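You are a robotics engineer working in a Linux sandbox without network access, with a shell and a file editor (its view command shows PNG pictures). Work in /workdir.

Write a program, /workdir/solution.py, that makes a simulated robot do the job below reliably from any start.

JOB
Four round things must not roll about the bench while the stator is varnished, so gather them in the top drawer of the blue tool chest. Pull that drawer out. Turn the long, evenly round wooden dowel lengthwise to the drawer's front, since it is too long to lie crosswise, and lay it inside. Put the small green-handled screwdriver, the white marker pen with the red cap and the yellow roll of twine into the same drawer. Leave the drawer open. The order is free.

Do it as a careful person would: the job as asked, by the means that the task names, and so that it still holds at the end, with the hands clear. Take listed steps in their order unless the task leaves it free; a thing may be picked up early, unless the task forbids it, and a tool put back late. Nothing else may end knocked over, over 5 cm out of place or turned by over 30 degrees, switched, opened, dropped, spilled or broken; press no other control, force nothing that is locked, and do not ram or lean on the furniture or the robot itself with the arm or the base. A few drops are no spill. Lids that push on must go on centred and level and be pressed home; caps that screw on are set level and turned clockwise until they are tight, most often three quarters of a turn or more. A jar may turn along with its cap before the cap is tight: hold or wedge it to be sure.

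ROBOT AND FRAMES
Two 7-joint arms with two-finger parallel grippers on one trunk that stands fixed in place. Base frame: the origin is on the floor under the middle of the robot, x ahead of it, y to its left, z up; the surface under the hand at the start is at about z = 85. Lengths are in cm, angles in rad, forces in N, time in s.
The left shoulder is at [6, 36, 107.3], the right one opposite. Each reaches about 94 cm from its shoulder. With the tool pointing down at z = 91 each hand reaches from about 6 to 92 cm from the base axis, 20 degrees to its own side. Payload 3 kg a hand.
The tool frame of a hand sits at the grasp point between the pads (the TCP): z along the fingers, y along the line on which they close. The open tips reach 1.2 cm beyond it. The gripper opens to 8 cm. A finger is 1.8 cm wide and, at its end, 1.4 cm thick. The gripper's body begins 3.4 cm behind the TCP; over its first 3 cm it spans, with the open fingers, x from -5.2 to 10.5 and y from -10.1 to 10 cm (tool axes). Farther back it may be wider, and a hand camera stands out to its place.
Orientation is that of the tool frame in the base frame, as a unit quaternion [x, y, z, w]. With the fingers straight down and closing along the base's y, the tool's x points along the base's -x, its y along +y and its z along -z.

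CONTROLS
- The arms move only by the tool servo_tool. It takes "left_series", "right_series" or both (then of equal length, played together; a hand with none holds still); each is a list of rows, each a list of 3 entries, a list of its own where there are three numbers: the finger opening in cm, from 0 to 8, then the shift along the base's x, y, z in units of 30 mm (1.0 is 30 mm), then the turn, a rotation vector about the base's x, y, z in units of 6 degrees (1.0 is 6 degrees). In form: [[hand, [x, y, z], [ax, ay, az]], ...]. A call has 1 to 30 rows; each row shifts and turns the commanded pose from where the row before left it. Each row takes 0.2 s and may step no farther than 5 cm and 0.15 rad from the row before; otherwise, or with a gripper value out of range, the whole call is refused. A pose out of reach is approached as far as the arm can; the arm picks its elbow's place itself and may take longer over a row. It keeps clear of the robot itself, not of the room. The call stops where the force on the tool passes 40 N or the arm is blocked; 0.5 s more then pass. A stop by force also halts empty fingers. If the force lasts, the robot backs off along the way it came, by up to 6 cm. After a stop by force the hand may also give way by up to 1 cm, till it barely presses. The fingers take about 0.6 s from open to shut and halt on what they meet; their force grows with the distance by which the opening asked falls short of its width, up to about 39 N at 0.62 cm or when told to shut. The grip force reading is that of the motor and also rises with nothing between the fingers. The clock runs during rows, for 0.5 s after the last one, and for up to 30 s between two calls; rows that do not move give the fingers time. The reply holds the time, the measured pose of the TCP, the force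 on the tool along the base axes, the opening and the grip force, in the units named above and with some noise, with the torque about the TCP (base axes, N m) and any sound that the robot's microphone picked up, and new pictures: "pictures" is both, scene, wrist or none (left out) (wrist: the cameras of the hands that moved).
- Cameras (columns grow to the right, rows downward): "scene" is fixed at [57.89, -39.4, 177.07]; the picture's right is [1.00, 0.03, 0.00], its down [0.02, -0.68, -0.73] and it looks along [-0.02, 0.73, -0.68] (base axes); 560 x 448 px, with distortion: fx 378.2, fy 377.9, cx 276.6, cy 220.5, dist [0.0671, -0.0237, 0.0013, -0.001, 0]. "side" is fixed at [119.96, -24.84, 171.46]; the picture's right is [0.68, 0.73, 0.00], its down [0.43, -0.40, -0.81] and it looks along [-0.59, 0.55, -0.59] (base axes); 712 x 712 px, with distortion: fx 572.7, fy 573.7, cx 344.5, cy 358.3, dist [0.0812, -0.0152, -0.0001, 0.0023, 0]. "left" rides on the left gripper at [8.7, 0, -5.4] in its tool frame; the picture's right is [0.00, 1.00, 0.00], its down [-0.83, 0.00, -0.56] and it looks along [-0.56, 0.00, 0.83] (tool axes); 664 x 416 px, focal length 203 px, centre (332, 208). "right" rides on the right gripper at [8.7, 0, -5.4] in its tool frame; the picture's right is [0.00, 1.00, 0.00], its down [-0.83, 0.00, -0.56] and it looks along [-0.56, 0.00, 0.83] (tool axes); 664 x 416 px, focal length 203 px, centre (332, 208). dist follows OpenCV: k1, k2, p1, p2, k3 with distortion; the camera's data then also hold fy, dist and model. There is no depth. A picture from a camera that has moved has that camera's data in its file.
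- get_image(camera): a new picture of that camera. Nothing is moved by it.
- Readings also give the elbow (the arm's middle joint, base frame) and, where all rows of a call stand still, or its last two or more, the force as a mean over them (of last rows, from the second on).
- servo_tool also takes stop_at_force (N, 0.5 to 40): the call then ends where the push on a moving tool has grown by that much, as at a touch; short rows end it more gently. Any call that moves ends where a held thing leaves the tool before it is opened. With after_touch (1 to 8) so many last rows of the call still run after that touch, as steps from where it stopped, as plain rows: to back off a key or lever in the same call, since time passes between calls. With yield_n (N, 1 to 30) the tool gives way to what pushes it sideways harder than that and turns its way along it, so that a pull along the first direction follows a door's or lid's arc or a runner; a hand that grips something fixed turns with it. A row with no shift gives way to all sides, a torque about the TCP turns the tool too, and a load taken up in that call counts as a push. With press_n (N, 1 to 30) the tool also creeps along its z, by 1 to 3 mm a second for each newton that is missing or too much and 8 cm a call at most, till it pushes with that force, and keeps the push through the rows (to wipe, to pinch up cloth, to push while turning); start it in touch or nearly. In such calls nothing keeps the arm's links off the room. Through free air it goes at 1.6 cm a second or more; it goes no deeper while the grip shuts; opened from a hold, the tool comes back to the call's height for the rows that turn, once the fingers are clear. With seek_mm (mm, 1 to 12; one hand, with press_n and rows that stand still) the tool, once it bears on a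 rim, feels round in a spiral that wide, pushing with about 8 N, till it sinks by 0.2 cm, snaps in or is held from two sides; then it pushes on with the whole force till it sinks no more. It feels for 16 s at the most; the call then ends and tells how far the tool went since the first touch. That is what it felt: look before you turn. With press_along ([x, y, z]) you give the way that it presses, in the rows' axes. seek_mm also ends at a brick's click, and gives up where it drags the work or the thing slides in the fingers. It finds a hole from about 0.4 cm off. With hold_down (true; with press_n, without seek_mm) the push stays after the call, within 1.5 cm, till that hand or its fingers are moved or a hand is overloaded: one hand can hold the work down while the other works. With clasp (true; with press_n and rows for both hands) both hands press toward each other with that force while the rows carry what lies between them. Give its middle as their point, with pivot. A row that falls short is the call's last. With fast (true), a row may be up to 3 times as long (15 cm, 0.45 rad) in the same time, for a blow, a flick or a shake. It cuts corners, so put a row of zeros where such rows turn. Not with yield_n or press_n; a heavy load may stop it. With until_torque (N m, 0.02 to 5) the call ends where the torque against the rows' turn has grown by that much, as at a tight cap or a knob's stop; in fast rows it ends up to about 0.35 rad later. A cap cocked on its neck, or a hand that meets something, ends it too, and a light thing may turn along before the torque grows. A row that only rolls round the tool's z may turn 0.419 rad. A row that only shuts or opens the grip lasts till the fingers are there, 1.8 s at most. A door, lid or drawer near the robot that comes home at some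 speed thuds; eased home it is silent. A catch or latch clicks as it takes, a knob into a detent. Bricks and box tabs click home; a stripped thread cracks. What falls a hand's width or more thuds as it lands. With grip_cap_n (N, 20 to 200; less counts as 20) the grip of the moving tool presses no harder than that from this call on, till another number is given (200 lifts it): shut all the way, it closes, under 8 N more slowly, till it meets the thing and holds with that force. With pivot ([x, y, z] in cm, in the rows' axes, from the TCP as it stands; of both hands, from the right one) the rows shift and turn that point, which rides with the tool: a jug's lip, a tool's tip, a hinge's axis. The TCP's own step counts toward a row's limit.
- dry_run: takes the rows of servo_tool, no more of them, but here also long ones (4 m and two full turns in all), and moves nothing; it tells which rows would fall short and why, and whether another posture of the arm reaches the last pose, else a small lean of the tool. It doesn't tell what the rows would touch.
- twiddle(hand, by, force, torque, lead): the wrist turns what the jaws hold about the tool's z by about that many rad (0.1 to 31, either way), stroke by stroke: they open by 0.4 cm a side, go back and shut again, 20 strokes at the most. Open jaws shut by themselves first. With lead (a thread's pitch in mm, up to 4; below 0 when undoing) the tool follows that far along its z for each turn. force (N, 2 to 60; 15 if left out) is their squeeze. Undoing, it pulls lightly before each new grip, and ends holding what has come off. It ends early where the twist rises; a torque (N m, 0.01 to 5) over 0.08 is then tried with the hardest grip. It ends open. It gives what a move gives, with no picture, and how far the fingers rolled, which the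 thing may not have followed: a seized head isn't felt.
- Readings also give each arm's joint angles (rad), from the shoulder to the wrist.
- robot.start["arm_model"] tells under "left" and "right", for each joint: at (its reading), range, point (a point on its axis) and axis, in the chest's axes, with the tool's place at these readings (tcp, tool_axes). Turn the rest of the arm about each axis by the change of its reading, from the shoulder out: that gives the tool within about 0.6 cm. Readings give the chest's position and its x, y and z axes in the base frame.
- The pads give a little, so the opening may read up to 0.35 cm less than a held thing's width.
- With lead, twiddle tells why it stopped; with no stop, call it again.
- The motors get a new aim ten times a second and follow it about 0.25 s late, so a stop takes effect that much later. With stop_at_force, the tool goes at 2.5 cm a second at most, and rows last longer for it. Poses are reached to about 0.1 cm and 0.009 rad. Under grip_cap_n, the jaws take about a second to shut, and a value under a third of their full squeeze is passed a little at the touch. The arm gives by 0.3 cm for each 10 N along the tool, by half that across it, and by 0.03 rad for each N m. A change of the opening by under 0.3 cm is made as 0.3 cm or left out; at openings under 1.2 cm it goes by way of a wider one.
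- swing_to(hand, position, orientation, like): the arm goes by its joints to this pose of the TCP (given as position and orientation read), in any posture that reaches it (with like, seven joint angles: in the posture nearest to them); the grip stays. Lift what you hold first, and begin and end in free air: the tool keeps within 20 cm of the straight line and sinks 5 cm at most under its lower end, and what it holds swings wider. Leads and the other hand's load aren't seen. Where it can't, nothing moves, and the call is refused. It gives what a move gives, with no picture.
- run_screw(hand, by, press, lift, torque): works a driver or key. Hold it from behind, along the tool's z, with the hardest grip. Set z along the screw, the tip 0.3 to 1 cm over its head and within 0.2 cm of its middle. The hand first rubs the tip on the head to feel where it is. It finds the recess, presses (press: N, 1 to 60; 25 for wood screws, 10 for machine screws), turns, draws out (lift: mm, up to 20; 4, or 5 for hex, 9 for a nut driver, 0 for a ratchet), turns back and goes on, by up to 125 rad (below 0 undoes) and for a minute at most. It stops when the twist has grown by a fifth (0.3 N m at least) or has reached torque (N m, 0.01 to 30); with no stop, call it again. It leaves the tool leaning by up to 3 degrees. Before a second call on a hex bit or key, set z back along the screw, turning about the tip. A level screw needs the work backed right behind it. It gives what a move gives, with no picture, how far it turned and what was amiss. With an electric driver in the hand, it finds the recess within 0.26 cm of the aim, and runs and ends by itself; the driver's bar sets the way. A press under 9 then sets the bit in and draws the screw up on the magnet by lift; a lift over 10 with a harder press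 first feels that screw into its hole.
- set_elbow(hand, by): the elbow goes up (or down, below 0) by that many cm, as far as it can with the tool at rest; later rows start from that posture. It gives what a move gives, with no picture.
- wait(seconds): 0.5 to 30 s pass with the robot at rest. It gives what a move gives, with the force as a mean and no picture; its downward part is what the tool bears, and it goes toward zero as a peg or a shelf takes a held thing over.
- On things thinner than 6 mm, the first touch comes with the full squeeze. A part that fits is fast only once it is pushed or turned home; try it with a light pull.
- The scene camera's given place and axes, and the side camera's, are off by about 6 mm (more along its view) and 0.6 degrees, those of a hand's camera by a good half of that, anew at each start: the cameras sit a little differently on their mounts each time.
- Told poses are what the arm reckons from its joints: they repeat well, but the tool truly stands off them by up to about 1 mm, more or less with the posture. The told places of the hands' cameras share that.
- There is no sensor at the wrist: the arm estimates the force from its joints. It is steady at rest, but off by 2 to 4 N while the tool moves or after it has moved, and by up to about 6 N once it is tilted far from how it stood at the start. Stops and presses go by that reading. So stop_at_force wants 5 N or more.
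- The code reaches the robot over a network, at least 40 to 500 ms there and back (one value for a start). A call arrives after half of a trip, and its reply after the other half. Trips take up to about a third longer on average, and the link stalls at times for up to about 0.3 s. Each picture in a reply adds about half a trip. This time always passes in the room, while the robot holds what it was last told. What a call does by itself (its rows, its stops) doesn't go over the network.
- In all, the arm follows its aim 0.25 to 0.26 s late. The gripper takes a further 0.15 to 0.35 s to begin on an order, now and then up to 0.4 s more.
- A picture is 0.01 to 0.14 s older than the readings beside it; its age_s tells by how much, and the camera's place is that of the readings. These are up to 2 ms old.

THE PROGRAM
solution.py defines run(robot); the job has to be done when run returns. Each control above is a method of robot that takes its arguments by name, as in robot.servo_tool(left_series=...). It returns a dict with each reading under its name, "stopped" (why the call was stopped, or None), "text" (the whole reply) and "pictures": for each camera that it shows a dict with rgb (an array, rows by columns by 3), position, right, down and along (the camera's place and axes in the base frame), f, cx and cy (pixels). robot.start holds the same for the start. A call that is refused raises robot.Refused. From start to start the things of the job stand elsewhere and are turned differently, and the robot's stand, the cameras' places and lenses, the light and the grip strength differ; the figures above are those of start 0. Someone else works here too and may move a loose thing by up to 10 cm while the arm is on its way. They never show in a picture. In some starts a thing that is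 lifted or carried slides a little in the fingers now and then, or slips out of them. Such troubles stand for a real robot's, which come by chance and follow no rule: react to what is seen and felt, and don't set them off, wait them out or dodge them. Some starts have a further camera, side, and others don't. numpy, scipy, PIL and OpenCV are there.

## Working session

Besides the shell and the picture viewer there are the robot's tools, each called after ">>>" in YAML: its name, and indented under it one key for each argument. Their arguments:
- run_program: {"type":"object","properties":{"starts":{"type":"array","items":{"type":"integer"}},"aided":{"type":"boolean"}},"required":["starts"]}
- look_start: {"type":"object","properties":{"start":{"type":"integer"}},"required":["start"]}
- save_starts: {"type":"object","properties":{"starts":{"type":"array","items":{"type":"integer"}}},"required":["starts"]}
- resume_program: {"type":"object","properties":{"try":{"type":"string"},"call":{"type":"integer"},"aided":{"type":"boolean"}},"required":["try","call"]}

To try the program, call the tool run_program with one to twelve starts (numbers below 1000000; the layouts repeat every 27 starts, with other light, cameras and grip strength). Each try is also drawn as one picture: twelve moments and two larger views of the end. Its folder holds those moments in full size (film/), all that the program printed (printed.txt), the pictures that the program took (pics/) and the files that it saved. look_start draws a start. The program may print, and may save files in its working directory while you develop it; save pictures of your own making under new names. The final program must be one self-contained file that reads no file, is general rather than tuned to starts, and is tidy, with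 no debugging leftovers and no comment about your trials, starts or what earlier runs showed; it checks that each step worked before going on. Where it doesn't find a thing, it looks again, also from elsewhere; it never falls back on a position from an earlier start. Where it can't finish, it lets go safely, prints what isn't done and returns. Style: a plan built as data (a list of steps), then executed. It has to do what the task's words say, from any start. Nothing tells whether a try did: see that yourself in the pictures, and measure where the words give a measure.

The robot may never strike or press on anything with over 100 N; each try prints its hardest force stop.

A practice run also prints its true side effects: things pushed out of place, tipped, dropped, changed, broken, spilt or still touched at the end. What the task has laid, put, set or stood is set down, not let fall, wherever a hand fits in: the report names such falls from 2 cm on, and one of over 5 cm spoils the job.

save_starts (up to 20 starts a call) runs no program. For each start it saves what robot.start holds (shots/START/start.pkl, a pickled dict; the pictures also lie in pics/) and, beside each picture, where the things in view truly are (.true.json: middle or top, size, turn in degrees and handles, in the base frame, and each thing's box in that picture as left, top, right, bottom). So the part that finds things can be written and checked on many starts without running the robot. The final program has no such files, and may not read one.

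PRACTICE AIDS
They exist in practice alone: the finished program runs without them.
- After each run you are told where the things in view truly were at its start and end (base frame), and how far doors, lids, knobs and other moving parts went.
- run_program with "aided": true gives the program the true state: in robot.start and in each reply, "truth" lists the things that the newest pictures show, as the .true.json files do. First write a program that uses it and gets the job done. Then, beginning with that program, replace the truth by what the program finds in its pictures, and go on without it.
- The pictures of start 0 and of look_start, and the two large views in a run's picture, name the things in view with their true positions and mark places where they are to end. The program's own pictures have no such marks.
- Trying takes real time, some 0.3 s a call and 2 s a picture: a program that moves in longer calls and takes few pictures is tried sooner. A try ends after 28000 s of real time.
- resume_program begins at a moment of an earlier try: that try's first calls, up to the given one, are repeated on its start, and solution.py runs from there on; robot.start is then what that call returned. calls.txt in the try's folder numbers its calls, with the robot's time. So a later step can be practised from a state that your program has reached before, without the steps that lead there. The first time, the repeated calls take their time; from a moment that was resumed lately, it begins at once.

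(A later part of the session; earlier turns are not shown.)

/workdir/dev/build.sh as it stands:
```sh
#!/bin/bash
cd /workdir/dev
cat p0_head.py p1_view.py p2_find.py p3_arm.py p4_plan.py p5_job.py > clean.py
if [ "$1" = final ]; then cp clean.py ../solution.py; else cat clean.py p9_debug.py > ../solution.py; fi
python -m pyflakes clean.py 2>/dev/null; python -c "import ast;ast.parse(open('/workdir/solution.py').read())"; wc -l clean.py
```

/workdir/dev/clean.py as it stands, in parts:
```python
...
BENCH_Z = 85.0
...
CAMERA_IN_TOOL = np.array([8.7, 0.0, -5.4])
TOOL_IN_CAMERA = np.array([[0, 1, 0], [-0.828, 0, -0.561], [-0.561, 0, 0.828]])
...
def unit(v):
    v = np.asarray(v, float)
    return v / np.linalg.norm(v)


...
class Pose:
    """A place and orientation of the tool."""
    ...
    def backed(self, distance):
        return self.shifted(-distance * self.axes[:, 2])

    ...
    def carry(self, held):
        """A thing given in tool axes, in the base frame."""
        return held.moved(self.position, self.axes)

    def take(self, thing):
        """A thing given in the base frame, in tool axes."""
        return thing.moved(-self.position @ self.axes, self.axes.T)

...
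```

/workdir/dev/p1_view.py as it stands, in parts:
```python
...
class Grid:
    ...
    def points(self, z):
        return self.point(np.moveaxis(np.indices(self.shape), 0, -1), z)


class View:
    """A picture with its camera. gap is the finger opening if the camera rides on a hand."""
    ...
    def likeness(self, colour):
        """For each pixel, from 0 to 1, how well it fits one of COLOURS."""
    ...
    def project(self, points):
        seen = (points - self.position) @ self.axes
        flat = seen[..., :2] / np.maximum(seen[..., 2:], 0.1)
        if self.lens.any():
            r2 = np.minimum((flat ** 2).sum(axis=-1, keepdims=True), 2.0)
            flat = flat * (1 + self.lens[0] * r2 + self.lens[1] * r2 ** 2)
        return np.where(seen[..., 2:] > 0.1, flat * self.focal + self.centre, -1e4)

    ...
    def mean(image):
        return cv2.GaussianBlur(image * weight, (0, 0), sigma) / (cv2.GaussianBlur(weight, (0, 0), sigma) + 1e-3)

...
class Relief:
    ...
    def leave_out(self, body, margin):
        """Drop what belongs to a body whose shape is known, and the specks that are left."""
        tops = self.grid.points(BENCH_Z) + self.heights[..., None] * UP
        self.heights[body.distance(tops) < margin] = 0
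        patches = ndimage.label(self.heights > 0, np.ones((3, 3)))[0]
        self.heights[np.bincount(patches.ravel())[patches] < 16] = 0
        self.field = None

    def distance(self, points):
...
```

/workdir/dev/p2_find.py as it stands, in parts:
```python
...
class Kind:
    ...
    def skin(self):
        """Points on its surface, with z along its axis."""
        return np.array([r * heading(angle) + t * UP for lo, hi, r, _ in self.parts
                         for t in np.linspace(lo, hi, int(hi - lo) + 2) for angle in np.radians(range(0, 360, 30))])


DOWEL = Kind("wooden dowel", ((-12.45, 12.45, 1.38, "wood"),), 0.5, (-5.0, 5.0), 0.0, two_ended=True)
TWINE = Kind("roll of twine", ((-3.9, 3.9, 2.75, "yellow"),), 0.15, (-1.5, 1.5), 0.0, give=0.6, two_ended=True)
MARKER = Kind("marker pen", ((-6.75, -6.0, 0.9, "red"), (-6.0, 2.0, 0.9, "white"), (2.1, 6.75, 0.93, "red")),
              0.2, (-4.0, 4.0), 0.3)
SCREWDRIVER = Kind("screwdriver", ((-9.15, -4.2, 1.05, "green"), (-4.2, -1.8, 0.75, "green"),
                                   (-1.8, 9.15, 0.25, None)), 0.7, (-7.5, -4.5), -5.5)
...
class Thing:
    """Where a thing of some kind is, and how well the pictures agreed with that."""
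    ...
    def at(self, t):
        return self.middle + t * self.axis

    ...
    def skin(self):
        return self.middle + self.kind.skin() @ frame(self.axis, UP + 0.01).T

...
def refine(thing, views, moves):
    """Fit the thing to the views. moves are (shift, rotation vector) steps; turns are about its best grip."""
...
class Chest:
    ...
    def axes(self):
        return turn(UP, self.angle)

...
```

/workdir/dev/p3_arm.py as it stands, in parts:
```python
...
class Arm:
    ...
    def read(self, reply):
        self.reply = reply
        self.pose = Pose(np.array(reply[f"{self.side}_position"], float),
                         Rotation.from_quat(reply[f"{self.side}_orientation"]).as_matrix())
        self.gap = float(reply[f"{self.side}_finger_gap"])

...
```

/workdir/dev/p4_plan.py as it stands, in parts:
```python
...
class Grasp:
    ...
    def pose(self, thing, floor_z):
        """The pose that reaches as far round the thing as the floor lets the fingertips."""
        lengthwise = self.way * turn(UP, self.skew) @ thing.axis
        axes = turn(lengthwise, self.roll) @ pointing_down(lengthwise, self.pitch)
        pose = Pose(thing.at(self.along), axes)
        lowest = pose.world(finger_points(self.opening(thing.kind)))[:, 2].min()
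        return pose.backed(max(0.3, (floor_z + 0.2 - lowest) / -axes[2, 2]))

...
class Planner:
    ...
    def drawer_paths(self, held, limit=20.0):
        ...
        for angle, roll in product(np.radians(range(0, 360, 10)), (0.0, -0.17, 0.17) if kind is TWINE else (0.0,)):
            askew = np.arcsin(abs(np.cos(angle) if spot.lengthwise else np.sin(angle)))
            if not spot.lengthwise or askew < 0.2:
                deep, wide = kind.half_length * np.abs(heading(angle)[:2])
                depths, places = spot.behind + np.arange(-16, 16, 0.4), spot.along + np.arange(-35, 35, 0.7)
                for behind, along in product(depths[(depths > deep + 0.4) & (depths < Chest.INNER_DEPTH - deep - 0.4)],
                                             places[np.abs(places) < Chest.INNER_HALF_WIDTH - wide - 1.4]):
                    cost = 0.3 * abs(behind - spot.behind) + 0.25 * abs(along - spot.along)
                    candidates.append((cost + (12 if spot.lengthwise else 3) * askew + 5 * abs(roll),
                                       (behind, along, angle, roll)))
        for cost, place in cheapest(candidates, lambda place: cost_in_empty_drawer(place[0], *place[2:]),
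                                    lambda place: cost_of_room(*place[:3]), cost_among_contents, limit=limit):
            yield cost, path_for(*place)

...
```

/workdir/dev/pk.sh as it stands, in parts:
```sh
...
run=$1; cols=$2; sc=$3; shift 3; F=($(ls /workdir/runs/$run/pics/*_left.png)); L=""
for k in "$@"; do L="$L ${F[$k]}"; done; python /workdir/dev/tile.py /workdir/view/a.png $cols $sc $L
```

```bash
cd /workdir/dev && python - <<'E'
def sub(f,a,b):
    s=open(f).read(); assert s.count(a)==1,(f,a,s.count(a)); open(f,'w').write(s.replace(a,b))
sub('p1_view.py','''        """Drop what belongs to a body whose shape is known, and the specks that are left."""''','''        """Drop what belongs to a body whose shape is known, and patches that are mere specks or fringes of it."""''')
sub('p1_view.py','''        patches = ndimage.label(self.heights > 0, np.ones((3, 3)))[0]
        self.heights[np.bincount(patches.ravel())[patches] < 16] = 0
''','''        patches, count = ndimage.label(self.heights > 0, np.ones((3, 3)))
        apart = body.distance(self.grid.points(BENCH_Z + 2)) > margin + 1
        self.heights[np.bincount(patches[apart], minlength=count + 1)[patches] < 16] = 0
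''')
sub('p2_find.py','"yellow"),), 0.15,','"yellow"),), 0.0,')
sub('p4_plan.py','(12 if spot.lengthwise else 3)','(30 if spot.lengthwise else 3)')
sub('p4_plan.py','pose.backed(max(0.3, (floor_z','pose.backed(max(0.0, (floor_z')
E
./build.sh; cat camio.py; cat > inh.py <<'E'
from lib import *
import re
def samples(pat):
    out=[]
    for d in sorted(glob.glob(f'/workdir/runs/{pat}')):
        F=sorted(glob.glob(d+'/pics/*_left.png')); err=np.load(d+'/state.npz')['err']; true=None; gap=8
        for l in open(d+'/log.txt'):
            m=re.search(r" gap([0-9.]+)/",l)
            if m: gap=float(m[1])
            m=re.match(r"  TRUE inhand k(\d+) \[([^]]*)\] (.*)",l)
            if m: true=(int(m[1]),np.array(m[2].split(),float))
            m=re.search(r"look_at_load.*\] (\w+) .* (f[-0-9.]+) .*inhand \[([^]]*)\] \[([^]]*)\] <- \[([^]]*)\] \[([^]]*)\]",l)
            if m and true:
                kind={'screwd':SCREWDRIVER,'marker':MARKER,'wooden':DOWEL,'roll':TWINE}[m[1]]
                bel=Thing(kind,np.array(m[5].split(),float),unit(np.array(m[6].split(),float)))
                out.append(dict(run=d.split('/')[-1],k=true[0],file=F[true[0]],gap=gap,err=err,belief=bel,true=true[1])); true=None
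    return out
def load(s):
    v=View(camio.load(s['file']),s['gap'],s['err']); ax=v.told_axes@TOOL_IN_CAMERA
    return v,Pose(v.told_position-ax@CAMERA_IN_TOOL,ax)
E
cat > t12.py <<'E'
from inh import *
S=samples('010*'); print(len(S))
ims=[]
for kind,idx in ((SCREWDRIVER,[1,3,21,23,45,47]),(MARKER,[1,3,10]),(TWINE,[1,3,6]),(DOWEL,[0,1,2,3])):
    L=[s for s in S if s['belief'].kind is kind]
    for i in idx:
        s=L[i]; v,tool=load(s); th=tool.carry(replace(s['belief'],middle=s['true']))
        im=v.rgb.copy(); lk=sum(v.likeness(c) for c in {p[3] for p in kind.parts if p[3]})
        im2=np.uint8(np.clip(lk,0,1)[...,None]*[255,255,255]); im2[v.open_view==0,2]=160
        for p in v.project(th.skin()): cv2.circle(im,tuple(int(x) for x in p),1,(255,0,255),-1)
        ims.append(np.hstack([im[:,232:432],im2[:,232:432]]))
cv2.imwrite('/workdir/view/a.png',np.vstack([np.hstack(ims[i:i+4]) for i in range(0,16,4)])[...,::-1])
E
python t12.py
```

```text
1429 clean.py
import json,cv2,numpy as np
def load(path):
    d=json.load(open(path[:-4]+'.json'))
    for k in ('position','right','down','along'): d[k]=np.array(d[k],float)
    d['rgb']=cv2.imread(path)[:,:,::-1].copy(); return d
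def ray(c,u,v):
    r=c['along']+c['right']*(u-c['cx'])/c['f']+c['down']*(v-c['cy'])/c['f']; return r/np.linalg.norm(r)
def tri(obs):
    A=np.zeros((3,3));b=np.zeros(3)
    for c,u,v in obs:
        r=ray(c,u,v);M=np.eye(3)-np.outer(r,r);A+=M;b+=M@c['position']
    return np.linalg.solve(A,b)
192
```

View /workdir/view/a.png

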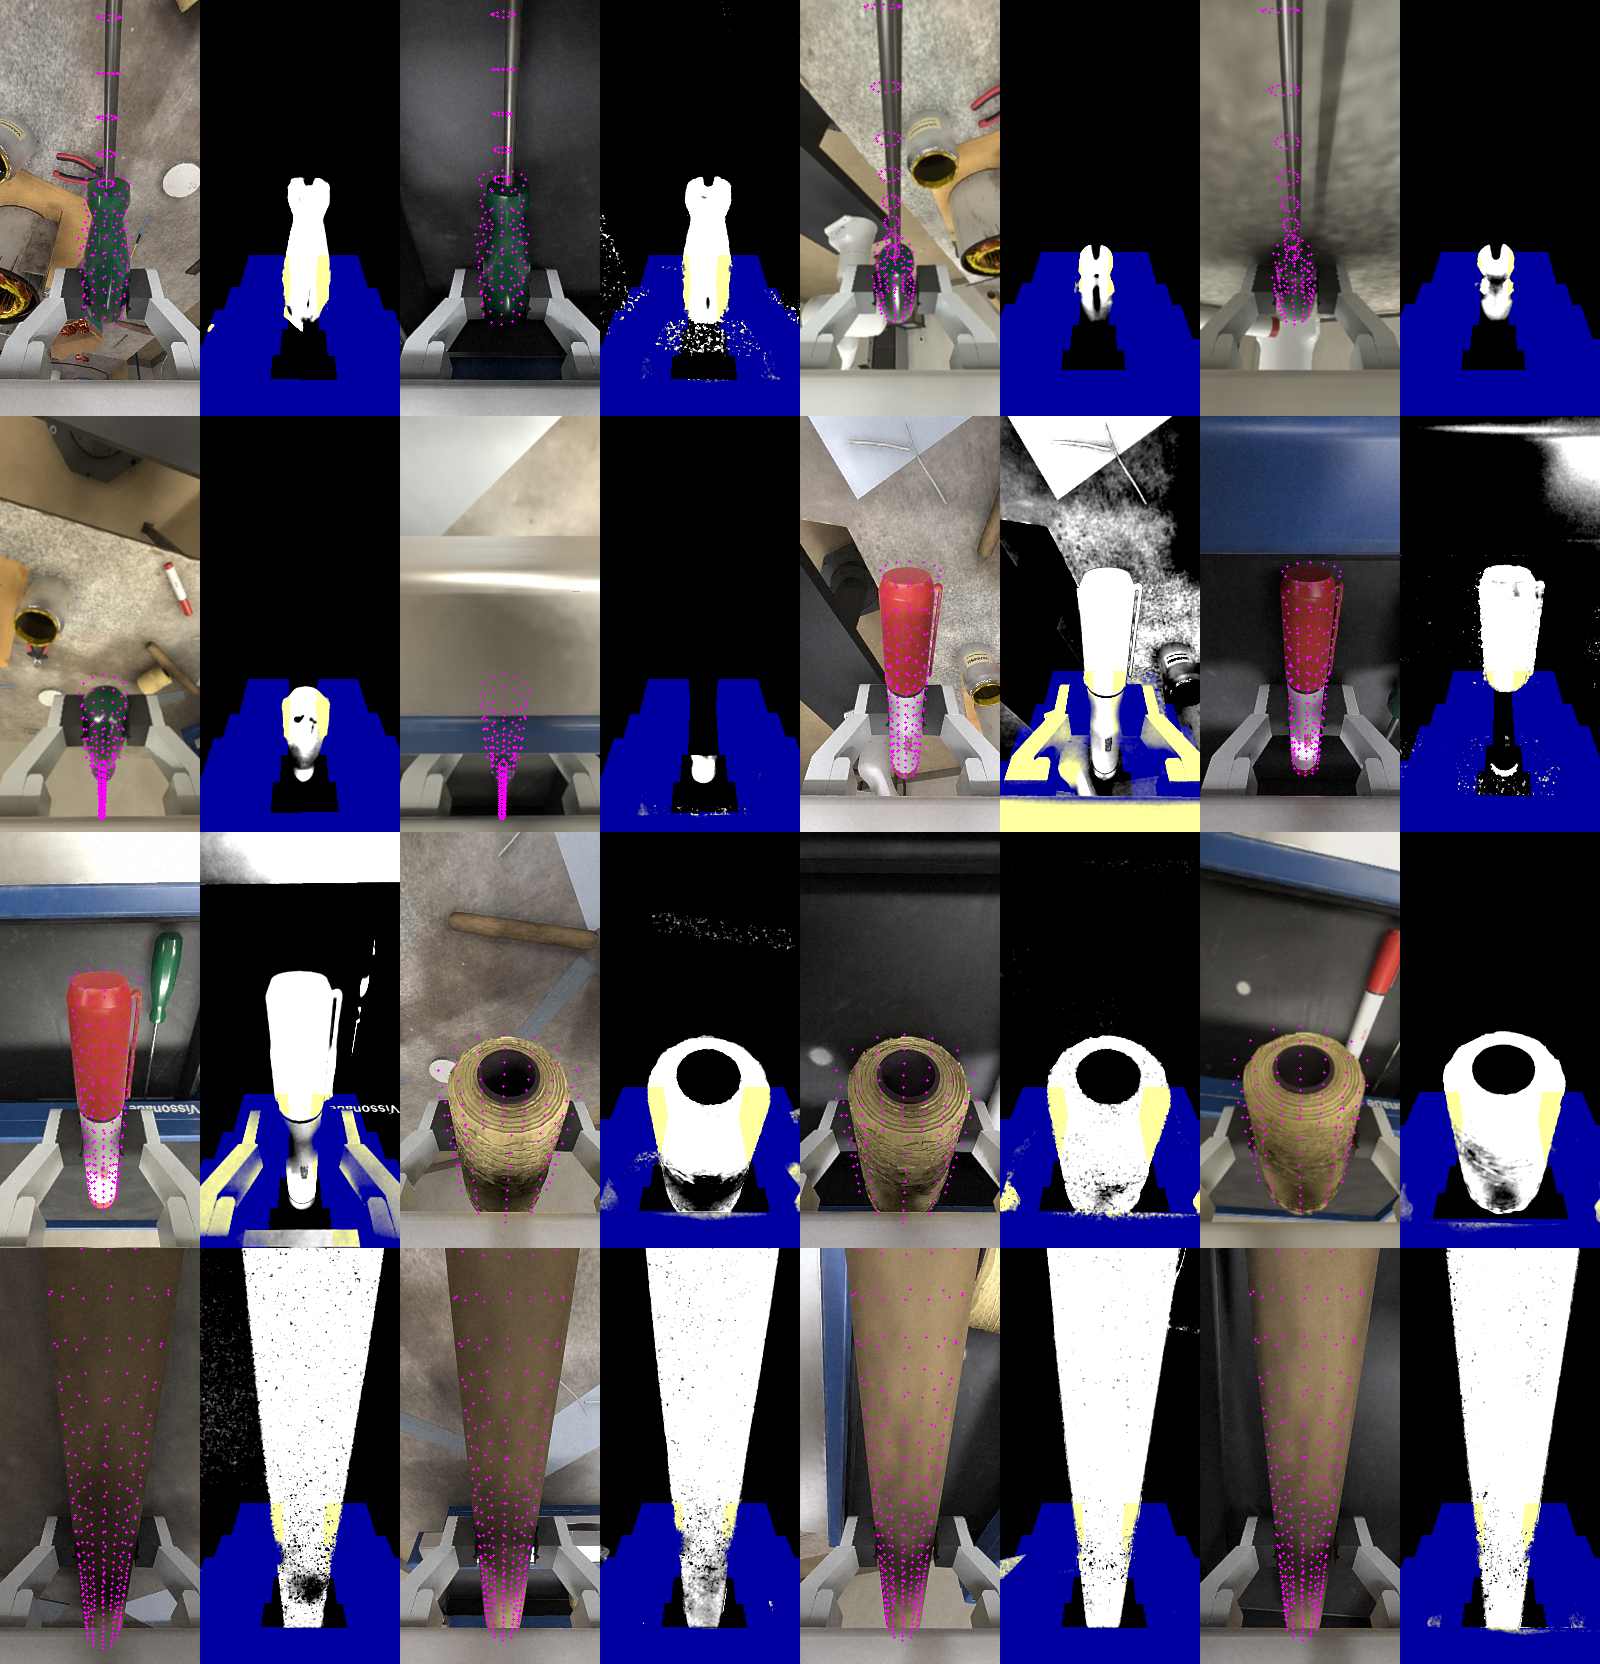

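```bash
cd /workdir/dev && cat > t12.py <<'E'
from inh import *
S=samples('010*')+samples('008*')
from collections import defaultdict
R=defaultdict(list); none=np.zeros(3)
for s in S:
    s['gap']=8.; v,tool=load(s)
    if tool.position[2]<115: continue
    bel=s['belief']; th=tool.carry(bel); X,Y,Z=tool.axes.T
    for name,moves in (('a',[(0.4*th.axis,none)]),('ad',[(0.4*th.axis,none),(0.25*Z,none)]),('adp',[(0.4*th.axis,none),(0.25*Z,none),(none,0.05*Y)])):
        r=tool.take(refine(th,[v],moves)); g=bel.kind.best_grip
        e=r.at(g)-(s['true']+g*bel.axis)
        R[bel.kind.name,name].append([e@bel.axis*np.sign(bel.axis[0]),e[2],np.cross(r.axis,bel.axis)[1],r.fit])
        if name=='ad' and np.abs(e).max()>0.6: print(s['run'],s['k'],bel.kind.name,bel.middle,bel.axis,e,'%.2f'%r.fit)
for k,v in sorted(R.items()):
    v=np.array(v); print(k,len(v),'mean',v.mean(0),'sd',v.std(0),'max',np.abs(v[:,:3]).max(0),'minfit %.2f'%v[:,3].min())
E
python t12.py
```

```text
010_start1 39 roll of twine [-0.97 -0.01  0.35] [ 1.    0.01 -0.  ] [-1.47 -0.09 -0.04] 0.78
010_start1 46 wooden dowel [-0.01  0.05  0.38] [-1. -0.  0.] [ 0.83 -0.01 -0.57] 0.60
010_start10 38 roll of twine [-0.97 -0.01  0.35] [ 1. -0.  0.] [-1.75  0.15 -0.41] 0.75
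010_start10 39 roll of twine [-0.97 -0.01  0.35] [ 1. -0.  0.] [-1.45 -0.01 -0.59] 0.84
010_start10 46 wooden dowel [-0.96  0.01  0.37] [-1.  0.  0.] [-1.48  0.04 -0.42] 0.70
010_start10 47 wooden dowel [-0.96  0.01  0.37] [-1.  0.  0.] [-1.29  0.15 -0.7 ] 0.76
010_start11 39 roll of twine [-1.02 -0.04  0.37] [-1.  0. -0.] [-2.25 -0.06 -0.32] 0.86
010_start11 47 wooden dowel [-0.03 -0.04  0.31] [-1. -0.  0.] [ 1.09 -0.   -0.57] 0.75
010_start12 38 roll of twine [-0.99 -0.08  0.4 ] [-1.  0.  0.] [-1.69 -0.07 -0.1 ] 0.77
010_start12 39 roll of twine [-0.99 -0.08  0.4 ] [-1.  0.  0.] [-1.6  -0.11 -0.28] 0.77
010_start14 38 roll of twine [-0.96 -0.03  0.34] [ 1. -0.  0.] [-1.76  0.05 -0.23] 0.77
010_start14 39 roll of twine [-0.96 -0.03  0.34] [ 1. -0.  0.] [-1.62 -0.05 -0.28] 0.84
010_start14 46 wooden dowel [-0.99 -0.01  0.41] [ 1. -0. -0.] [-1.28 -0.   -0.61] 0.60
010_start14 47 wooden dowel [-0.99 -0.01  0.41] [ 1. -0. -0.] [ 0.81  0.01 -0.69] 0.69
010_start15 22 screwdriver [ 4.39  0.02 -0.61] [ 0.97  0.   -0.26] [-1.13  0.02  0.87] 0.84
010_start15 23 screwdriver [ 4.39  0.02 -0.61] [ 0.97  0.   -0.26] [-1.24  0.01  1.13] 0.84
010_start15 44 roll of twine [-0.97  0.    0.32] [-1. -0. -0.] [-1.56 -0.04 -0.  ] 0.74
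010_start15 45 roll of twine [-0.97  0.    0.32] [-1. -0. -0.] [-1.4  -0.01 -0.04] 0.84
010_start15 52 wooden dowel [-0.03  0.03  0.38] [-1.    0.    0.01] [-0.67 -0.   -0.37] 0.61
010_start15 53 wooden dowel [-0.03  0.03  0.38] [-1.    0.    0.01] [ 0.27  0.05 -0.64] 0.68
010_start17 22 screwdriver [-5.21 -0.1  -0.84] [-0.97  0.   -0.26] [-0.47 -0.17  0.78] 0.65
010_start17 41 wooden dowel [-3.53  0.01  0.72] [1.   0.01 0.01] [ 0.22 -0.03 -0.88] 0.71
010_start17 42 wooden dowel [-3.53  0.01  0.72] [1.   0.01 0.01] [ 0.18  0.08 -0.62] 0.76
010_start3 38 roll of twine [-1.06 -0.01  0.36] [-1.   -0.   -0.01] [-1.41  0.04 -0.18] 0.68
010_start3 39 roll of twine [-1.06 -0.01  0.36] [-1.   -0.   -0.01] [-1.38 -0.01 -0.17] 0.77
010_start3 46 wooden dowel [0.05 0.   0.3 ] [-1. -0. -0.] [ 1.02  0.04 -0.51] 0.64
010_start3 47 wooden dowel [0.05 0.   0.3 ] [-1. -0. -0.] [-0.72  0.02 -0.69] 0.66
010_start5 41 roll of twine [-0.95  0.06  0.34] [-1. -0.  0.] [-1.63  0.13 -0.3 ] 0.87
010_start5 48 wooden dowel [0.1  0.04 0.38] [-1. -0. -0.] [ 1.31 -0.   -0.49] 0.57
010_start5 49 wooden dowel [0.1  0.04 0.38] [-1. -0. -0.] [ 1.21  0.04 -0.7 ] 0.69
010_start6 41 roll of twine [-0.99  0.11  0.35] [-1.  0. -0.] [-1.62  0.07 -0.06] 0.84
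010_start6 48 wooden dowel [0.06 0.02 0.27] [-1.    0.01 -0.  ] [-0.66  0.05 -0.41] 0.60
010_start6 49 wooden dowel [0.06 0.02 0.27] [-1.    0.01 -0.  ] [ 0.88  0.   -0.55] 0.67
010_start8 48 wooden dowel [0.03 0.   0.31] [-1.  0.  0.] [ 1.64 -0.05 -0.37] 0.66
010_start8 49 wooden dowel [0.03 0.   0.31] [-1.  0.  0.] [ 0.86 -0.02 -0.53] 0.75
010_start9 22 screwdriver [-5.28 -0.04 -0.88] [-0.97 -0.   -0.26] [-0.61 -0.02  0.78] 0.69
010_start9 38 roll of twine [-0.94 -0.06  0.42] [-1.  0.  0.] [-1.68 -0.09 -0.42] 0.70
010_start9 39 roll of twine [-0.94 -0.06  0.42] [-1.  0.  0.] [-1.38 -0.07 -0.45] 0.67
010_start9 47 wooden dowel [-0.02  0.04  0.29] [-1.  0.  0.] [ 1.33  0.05 -0.68] 0.67
008_start10 46 wooden dowel [-3.48 -0.01  0.68] [ 1. -0.  0.] [ 0.23  0.04 -0.86] 0.72
008_start10 47 wooden dowel [-3.48 -0.01  0.68] [ 1. -0.  0.] [ 0.03  0.12 -0.92] 0.80
008_start15 22 screwdriver [ 4.29 -0.01 -0.63] [ 0.97  0.   -0.26] [-1.04 -0.05  0.81] 0.81
008_start17 22 screwdriver [-5.31 -0.12 -0.78] [-0.97  0.   -0.26] [-0.7  -0.1   0.78] 0.60
008_start21 53 wooden dowel [-3.56  0.01  0.94] [ 1. -0.  0.] [ 0.02 -0.   -0.82] 0.69
008_start21 54 wooden dowel [-3.56  0.01  0.94] [ 1. -0.  0.] [ 0.08 -0.08 -0.81] 0.77
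008_start24 46 wooden dowel [-3.51 -0.03  0.72] [ 1. -0.  0.] [ 0.05  0.03 -0.67] 0.66
008_start4 47 wooden dowel [-3.44  0.05  0.73] [ 1. -0.  0.] [ 0.06  0.02 -0.67] 0.71
008_start7 51 wooden dowel [3.51 0.03 0.33] [-1. -0.  0.] [ 0.75  0.01 -0.42] 0.63
008_start7 52 wooden dowel [3.51 0.03 0.33] [-1. -0.  0.] [-0.97  0.02 -0.82] 0.68
('marker pen', 'a') 38 mean [-0.36 -0.04 -0.    0.56] sd [0.27 0.08 0.   0.07] max [1.11 0.29 0.  ] minfit 0.43
('marker pen', 'ad') 38 mean [ 0.02 -0.21 -0.    0.62] sd [0.08 0.1  0.   0.05] max [0.21 0.43 0.  ] minfit 0.54
('marker pen', 'adp') 38 mean [-0.03 -0.07  0.02  0.63] sd [0.13 0.3  0.04 0.05] max [0.31 0.68 0.16] minfit 0.55
('roll of twine', 'a') 22 mean [-1.05 -0.06 -0.    0.7 ] sd [0.8  0.13 0.   0.08] max [1.8  0.63 0.  ] minfit 0.57
('roll of twine', 'ad') 22 mean [-1.23 -0.25 -0.    0.75] sd [0.64 0.16 0.   0.07] max [2.25 0.59 0.  ] minfit 0.65
('roll of twine', 'adp') 22 mean [-1.59 -0.27  0.02  0.78] sd [0.26 0.14 0.03 0.05] max [2.18 0.56 0.09] minfit 0.69
('screwdriver', 'a') 43 mean [-0.21 -0.02  0.    0.69] sd [0.24 0.09 0.   0.1 ] max [0.87 0.26 0.  ] minfit 0.49
('screwdriver', 'ad') 43 mean [-0.2   0.03  0.    0.72] sd [0.36 0.4  0.   0.09] max [1.49 1.13 0.  ] minfit 0.50
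('screwdriver', 'adp') 43 mean [-0.39  0.28  0.05  0.75] sd [0.4  0.38 0.1  0.08] max [1.8  1.08 0.21] minfit 0.55
('wooden dowel', 'a') 38 mean [ 0.23 -0.15  0.    0.63] sd [0.61 0.13 0.   0.06] max [1.41 0.55 0.  ] minfit 0.47
('wooden dowel', 'ad') 38 mean [ 0.21 -0.54  0.    0.69] sd [0.73 0.2  0.   0.06] max [1.64 0.92 0.  ] minfit 0.57
('wooden dowel', 'adp') 38 mean [ 0.2  -0.56 -0.01  0.7 ] sd [0.7  0.16 0.03 0.07] max [1.45 0.89 0.08] minfit 0.59
```

```bash
cd /workdir/dev && sed -n 345,372p ../runs/008_start7/log.txt | cut -c1-170 | grep -v '^>'; grep 'TRUE inhand' ../runs/010_start1/log.txt | tail -4;  grep 'TRUE inhand' ../runs/010_start10/log.txt | sed -n 9,12p; grep 'TRUE moved' ../runs/010*/log.txt | cut -c13-150; grep -A3 'swing_to' ../runs/010_start1/log.txt | cut -c1-170; grep -h ' e\[' ../runs/010*/log.txt | sed 's/.* e\[//; s/\].*//' | tr -d '.' | sort -k3 -n | head -5; grep -h 'blocked\|sound\|heard' ../runs/010*/log.txt | cut -c1-250 | head
```

```text
  #171 t509 n4  p[ 54.23  32.04 119.9 ][32.78  5.9  34.9 ] F[-0.  0.  0.] gap8.00/0 q[-0.9 -0.4  0.8  2.   0.3  1.4 -0.2] 
  #172 pic k48
  TRUE moved lacing twine roll [62.6 28.1 87.7] -> [61.9 26.9 87.7] -120.0
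< find_thing wooden [58.13 31.72 86.38] yaw59 f0.77 err(0.1 0.1 0.1 1) [0.4s]
  no more places [0.4s]
  no more places [0.4s]
  place cost 1.51 at [10.91  6.5  23.38] ang 90 n3 [0.1s]
  place cost 0.68 at [10.91  6.5  23.38] ang 90 n3 [0.1s]
  place cost 1.51 at [10.91  6.5  23.38] ang -90 n3 [0.1s]
< grasp (Grasp(t3.5 way-1 p0 r0 k18 play3.0 run7), True) [5.4s]
  #173 t519 n11  p[ 57.29  30.42 120.11][32.58  9.36 35.11] F[-2.  1. -0.] gap6.51/0 q[-1.2 -0.4  1.1  1.9  0.3  1.4  1.2] 
  #174 t531 n30 {'stop_': 12} p[58.22 31.76 93.61][30.95  9.46  8.61] F[-1. -2. -1.] gap6.51/0 q[-1.8 -0.4  1.9  2.3  0.5  0.8  1.1] 
  #175 t533 n4 {'stop_': 12} p[59.96 34.67 93.61][27.56  9.44  8.61] F[-0. -1. -1.] gap6.51/0 q[-2.  -0.4  2.   2.2  0.5  0.8  1. ] 
  #176 pic k49
< refine ['refine_lying', 'pick'] wooden [57.88 31.42 86.38] yaw58 f0.77 err(-0.3 0.2 0.1 0) moved 0.41 
  #177 t538 n18 {'stop_': 6.0} p[59.87 34.6  86.71][27.66  9.4   1.71] F[-0. -1.  0.] gap6.51/0 q[-2.1 -0.5  2.2  2.2  0.7  0.7  0.9] 
  #178 t540 n3  p[59.87 34.56 86.76][27.7   9.42  1.76] F[ 0. -1.  1.] gap2.76/35 q[-2.1 -0.5  2.2  2.2  0.7  0.7  0.9] 
  #179 pic k50
  TRUE inhand k50 [ 3.45 -0.05  0.46] {'yaw': 76.0, 'tilt': 19, 'foot_top_z': [84.6, 88.1]}
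  TRUE moved lacing twine roll [61.9 26.9 87.7] -> [65.7 26.9 87.7] -99.0
< refine ['look_at_load', 'g'] wooden [59.01 31.16 86.43] yaw76 f0.56 err(-0.1 0.1 0.1 0) moved 0.00 inhand [3.51 0.03 0.33] [-1. -0.  0.] <- [3.51 0.03 0.33] [-1. -0.  0
  #180 t542 n4  p[59.77 34.68 93.62][27.65  9.27  8.62] F[-2.  1. -1.] gap2.76/35 q[-2.  -0.4  2.   2.2  0.5  0.8  1. ] 
  #181 t544 n3  p[57.35 30.38 93.67][32.58  9.43  8.67] F[-1.  1. -1.] gap2.76/35 q[-1.8 -0.3  1.9  2.3  0.5  0.8  1.1] 
  #182 t546 n9  p[ 57.27  30.35 110.06][32.65  9.38 25.06] F[-0. -0. -2.] gap2.76/35 q[-1.2 -0.3  1.2  2.1  0.3  1.2  1.2] 
  #183 t548 n5  p[ 57.26  30.37 119.99][32.63  9.36 34.99] F[-1. -1. -2.] gap2.76/35 q[-1.2 -0.4  1.1  1.9  0.3  1.4  1.2] 
  TRUE inhand k45 [-0.21  0.04  0.44] {'yaw': 58.0, 'tilt': 17, 'foot_top_z': [84.6, 88.0]}
  TRUE inhand k46 [-0.26  0.06  0.93] {'yaw': 58.0, 'tilt': 19, 'foot_top_z': [117.1, 121.1]}
  TRUE inhand k47 [-0.21  0.02  0.92] {'yaw': -21.0, 'tilt': 19, 'foot_top_z': [117.2, 121.1]}
  TRUE inhand k48 [-0.18 -0.02  0.94] {'yaw': -21.0, 'tilt': 19, 'foot_top_z': [106.5, 110.2]}
  TRUE inhand k37 [-0.38 -0.13  0.41] {'yaw': -117.0, 'tilt': 90, 'foot_top_z': [84.7, 90.8]}
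  TRUE inhand k38 [-0.37 -0.16  0.4 ] {'yaw': -118.0, 'tilt': 90, 'foot_top_z': [116.5, 122.7]}
  TRUE inhand k39 [-0.27 -0.    0.98] {'yaw': -20.0, 'tilt': 90, 'foot_top_z': [115.9, 122.2]}
  TRUE inhand k40 [-0.35 -0.02  0.96] {'yaw': -23.0, 'tilt': 90, 'foot_top_z': [106.6, 112.8]}
start1/log.txt:  TRUE moved small screwdriver [ 54.4  66.7 108. ] -> [ 54.9  66.4 108. ] 58.0
start10/log.txt:  TRUE moved small screwdriver [ 59.5  61.7 108.1] -> [ 59.1  62.  108. ] 59.0
start10/log.txt:  TRUE moved lacing twine roll [ 68.   56.2 109.7] -> [ 67.5  56.3 109.7] -21.0
start12/log.txt:  TRUE moved small screwdriver [ 49.7  66.5 108. ] -> [ 50.1  66.2 108. ] 58.0
start15/log.txt:  TRUE moved small screwdriver [51.8 16.5 86.1] -> [51.6 16.1 86. ] -20.0
start17/log.txt:  TRUE moved small screwdriver [ 54.2  66.8 108. ] -> [ 53.7  67.  108. ] 59.0
start3/log.txt:  TRUE moved small screwdriver [ 54.3  71.9 108. ] -> [ 53.8  72.2 108. ] 59.0
start3/log.txt:  TRUE moved lacing twine roll [ 62.8  66.3 109.7] -> [ 63.3  66.2 109.7] -21.0
start5/log.txt:  TRUE moved marker pen [40.4 16.1 85.9] -> [41.1 21.3 85.8] -162.0
start6/log.txt:  TRUE moved small screwdriver [ 54.4  66.7 108.1] -> [ 54.8  66.5 108. ] 58.0
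start6/log.txt:  TRUE moved marker pen [61.  11.1 85.9] -> [56.4  8.4 85.9] 54.0
start6/log.txt:  TRUE moved marker pen [56.4  8.4 85.9] -> [53.4  6.6 85.9] 54.0
start6/log.txt:  TRUE moved lacing twine roll [ 64.3  61.  109.7] -> [ 63.9  61.3 109.7] -32.0
start8/log.txt:  TRUE moved marker pen [36.7 26.5 85.9] -> [42.  27.8 85.9] 45.0
start8/log.txt:  TRUE moved lacing twine roll [ 57.9  66.3 109.7] -> [ 58.4  66.2 109.7] -21.0
  #49 swing_to t119 [31.48, 40.98, 141.01] gap 4.19 [ 0.  -0.7 -0.1  1.8 -0.1  2.  -0.1] [ -8.  37. 137.] 
> inspect_drawer ()
> look_at_chest ()
  #50 t122 n9  p[ 55.35  62.03 124.97][  9.05 -13.05  39.97] F[ 1.  0. -1.] gap7.99/0 q[-0.2  0.  -0.3  1.6  0.   1.5  0.5] e[ 13.  40. 139.] 
 28  12 105
 30  14 105
 32  16 106
 32  16 106
 29  12 107
```

```bash
cd /workdir/dev && cat > elb.py <<'E'
import sys,re,glob,numpy as np
for f in sorted(glob.glob(f'/workdir/runs/{sys.argv[1]}*/log.txt')):
    stage=None; res={}
    for l in open(f):
        if l.startswith('> ') and l.split()[1] in('survey','measure','open_drawer','pick','lay','inspect_drawer'): stage=l.split()[1]
        m=re.search(r" p\[([^]]*)\].* q\[([^]]*)\] e\[([^]]*)\]",l)
        if m:
            e=np.array(m[3].split(),float); q=np.array(m[2].split(),float)
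            if stage not in res or e[2]<res[stage][2]: res[stage]=e
    print(f.split('/')[3],{k:tuple(int(x) for x in v) for k,v in res.items()})
E
python elb.py 010; sed -n '/> open_drawer/,/> inspect_drawer/p' ../runs/010_start12/log.txt | cut -c1-200
```

```text
010_start1 {'survey': (20, 24, 134), 'measure': (21, 43, 136), 'open_drawer': (27, 19, 126), 'inspect_drawer': (23, 40, 135), 'pick': (31, 26, 126), 'lay': (25, 40, 134)}
010_start10 {'survey': (17, 23, 135), 'measure': (21, 40, 136), 'open_drawer': (24, 43, 134), 'inspect_drawer': (23, 39, 135), 'pick': (30, 29, 128), 'lay': (25, 39, 134)}
010_start11 {'survey': (18, 23, 135), 'measure': (21, 43, 135), 'open_drawer': (30, 15, 111), 'inspect_drawer': (23, 40, 135), 'pick': (28, 28, 130), 'lay': (25, 41, 134)}
010_start12 {'survey': (20, 24, 134), 'measure': (16, 40, 138), 'open_drawer': (29, 12, 107), 'inspect_drawer': (18, 39, 138), 'pick': (27, 28, 132), 'lay': (20, 38, 137)}
010_start14 {'survey': (17, 23, 135), 'measure': (21, 40, 136), 'open_drawer': (24, 45, 133), 'inspect_drawer': (23, 39, 135), 'pick': (30, 33, 129), 'lay': (26, 39, 133)}
010_start15 {'survey': (21, 25, 134), 'measure': (20, 47, 134), 'open_drawer': (18, 52, 133), 'inspect_drawer': (22, 41, 135), 'pick': (27, 32, 132), 'lay': (25, 40, 134)}
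010_start17 {'survey': (21, 25, 134), 'measure': (21, 46, 135), 'open_drawer': (17, 51, 134), 'inspect_drawer': (23, 41, 135), 'pick': (25, 36, 134), 'lay': (22, 39, 135)}
010_start3 {'survey': (20, 24, 134), 'measure': (20, 43, 136), 'open_drawer': (19, 47, 135), 'inspect_drawer': (23, 41, 135), 'pick': (26, 33, 133), 'lay': (26, 41, 132)}
010_start5 {'survey': (20, 24, 134), 'measure': (10, 25, 138), 'open_drawer': (22, 8, 109), 'inspect_drawer': (17, 40, 138), 'pick': (24, 34, 135), 'lay': (20, 39, 137)}
010_start6 {'survey': (20, 24, 134), 'measure': (24, 34, 135), 'open_drawer': (23, 32, 135), 'inspect_drawer': (22, 41, 135), 'pick': (27, 33, 132), 'lay': (24, 40, 134)}
010_start8 {'survey': (20, 24, 134), 'measure': (18, 43, 137), 'open_drawer': (28, 12, 105), 'inspect_drawer': (-12, 37, 134), 'pick': (-11, 45, 133), 'lay': (21, 40, 136)}
010_start9 {'survey': (19, 23, 134), 'measure': (25, 33, 134), 'open_drawer': (23, 31, 135), 'inspect_drawer': (23, 41, 135), 'pick': (26, 31, 132), 'lay': (25, 40, 134)}
> open_drawer ()
  #36 t80 n30  p[ 61.52  54.15 109.49][ 9.85  0.27 24.49] F[-2.  1. -2.] gap4.20/0 q[-1.9 -1.6  1.4  2.5 -0.7 -0.2  0.6] e[ 23.   8. 109.] 
  #37 t81 n1  p[ 62.79  56.34 109.52][ 7.32  0.21 24.52] F[-1.  1. -2.] gap4.20/0 q[-1.9 -1.6  1.4  2.4 -0.7 -0.2  0.6] e[ 25.  10. 108.] 
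  #38 t84 n11 {'stop_': 8} p[ 64.76  59.96 109.54][ 3.21 -0.01 24.54] F[-1.  2. -2.] gap4.20/0 q[-2.1 -1.6  1.4  2.3 -0.6 -0.3  0.6] e[ 29.  12. 107.] 
  #39 t86 n3  p[ 64.77  59.94 109.62][ 3.22  0.01 24.62] F[-1.  2.  0.] gap2.39/32 q[-2.1 -1.6  1.4  2.3 -0.6 -0.3  0.6] e[ 29.  12. 107.] 
  #40 t92 n30 {'stop_': 25, 'yield': 8} p[ 57.12  47.32 109.61][17.98  0.1  24.61] F[4. 2. 3.] gap2.39/32 q[-1.6 -1.5  1.4  2.6 -0.7 -0.   0.5] e[ 14.   4. 111.] 
  #41 t94 n4 {'stop_': 25, 'yield': 8} p[ 56.13  45.64 109.59][19.93  0.13 24.59] F[4. 4. 4.] gap2.39/32 q[-1.5 -1.5  1.4  2.7 -0.7  0.   0.5] e[ 11.   4. 112.] 
  #42 t97 n14 {'stop_': 8} p[ 55.67  44.97 109.6 ][20.74  0.09 24.6 ] F[2. 4. 1.] gap2.39/32 q[-1.4 -1.5  1.4  2.7 -0.7  0.   0.5] e[ 10.   4. 113.] stopped in row 9 (left hand): TOUCH; the commanded 
  #43 t99 n3  p[ 55.55  45.03 109.49][20.75 -0.04 24.49] F[-1.  1. -2.] gap4.19/0 q[-1.4 -1.5  1.4  2.7 -0.7  0.   0.5] e[ 10.   4. 112.] 
> leave ()
  #44 t100 n3  p[ 52.98  40.83 109.48][25.67 -0.03 24.48] F[-1.  2. -1.] gap4.19/0 q[-1.2 -1.4  1.4  2.7 -0.7  0.2  0.5] e[  4.   4. 114.] 
  #45 t103 n9  p[ 63.08  40.83 123.  ][20.39  8.57 38.  ] F[-2.  2. -2.] gap4.19/0 q[-1.5 -1.2  1.2  2.3 -0.7  0.3  0.2] e[ 11.   8. 123.] 
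  #46 t108 n23  p[ 63.04  40.76 122.93][20.47  8.58 37.93] F[ 1. -1.  0.] gap4.19/0 q[-1.   0.1  1.   1.6 -0.   1.5 -0.6] e[ 15.  38. 138.] 
  #47 t110 n6  p[ 42.79  44.43 133.99][ 27.94 -10.6   48.99] F[3. 0. 0.] gap4.19/0 q[-1.1 -0.6  0.6  1.8  0.3  1.8 -0.6] e[  5.  23. 137.] 
  #48 set_elbow t112 [42.75, 44.53, 133.99] gap 4.19 [-0.7 -0.5  0.3  1.8  0.2  1.8 -0.4] [  1.  28. 139.] 
  #49 swing_to t114 [42.75, 44.42, 134.0] gap 4.19 [-0.1 -0.5 -0.1  1.8 -0.1  1.8 -0.2] [ -1.  37. 139.] 
> inspect_drawer ()
```

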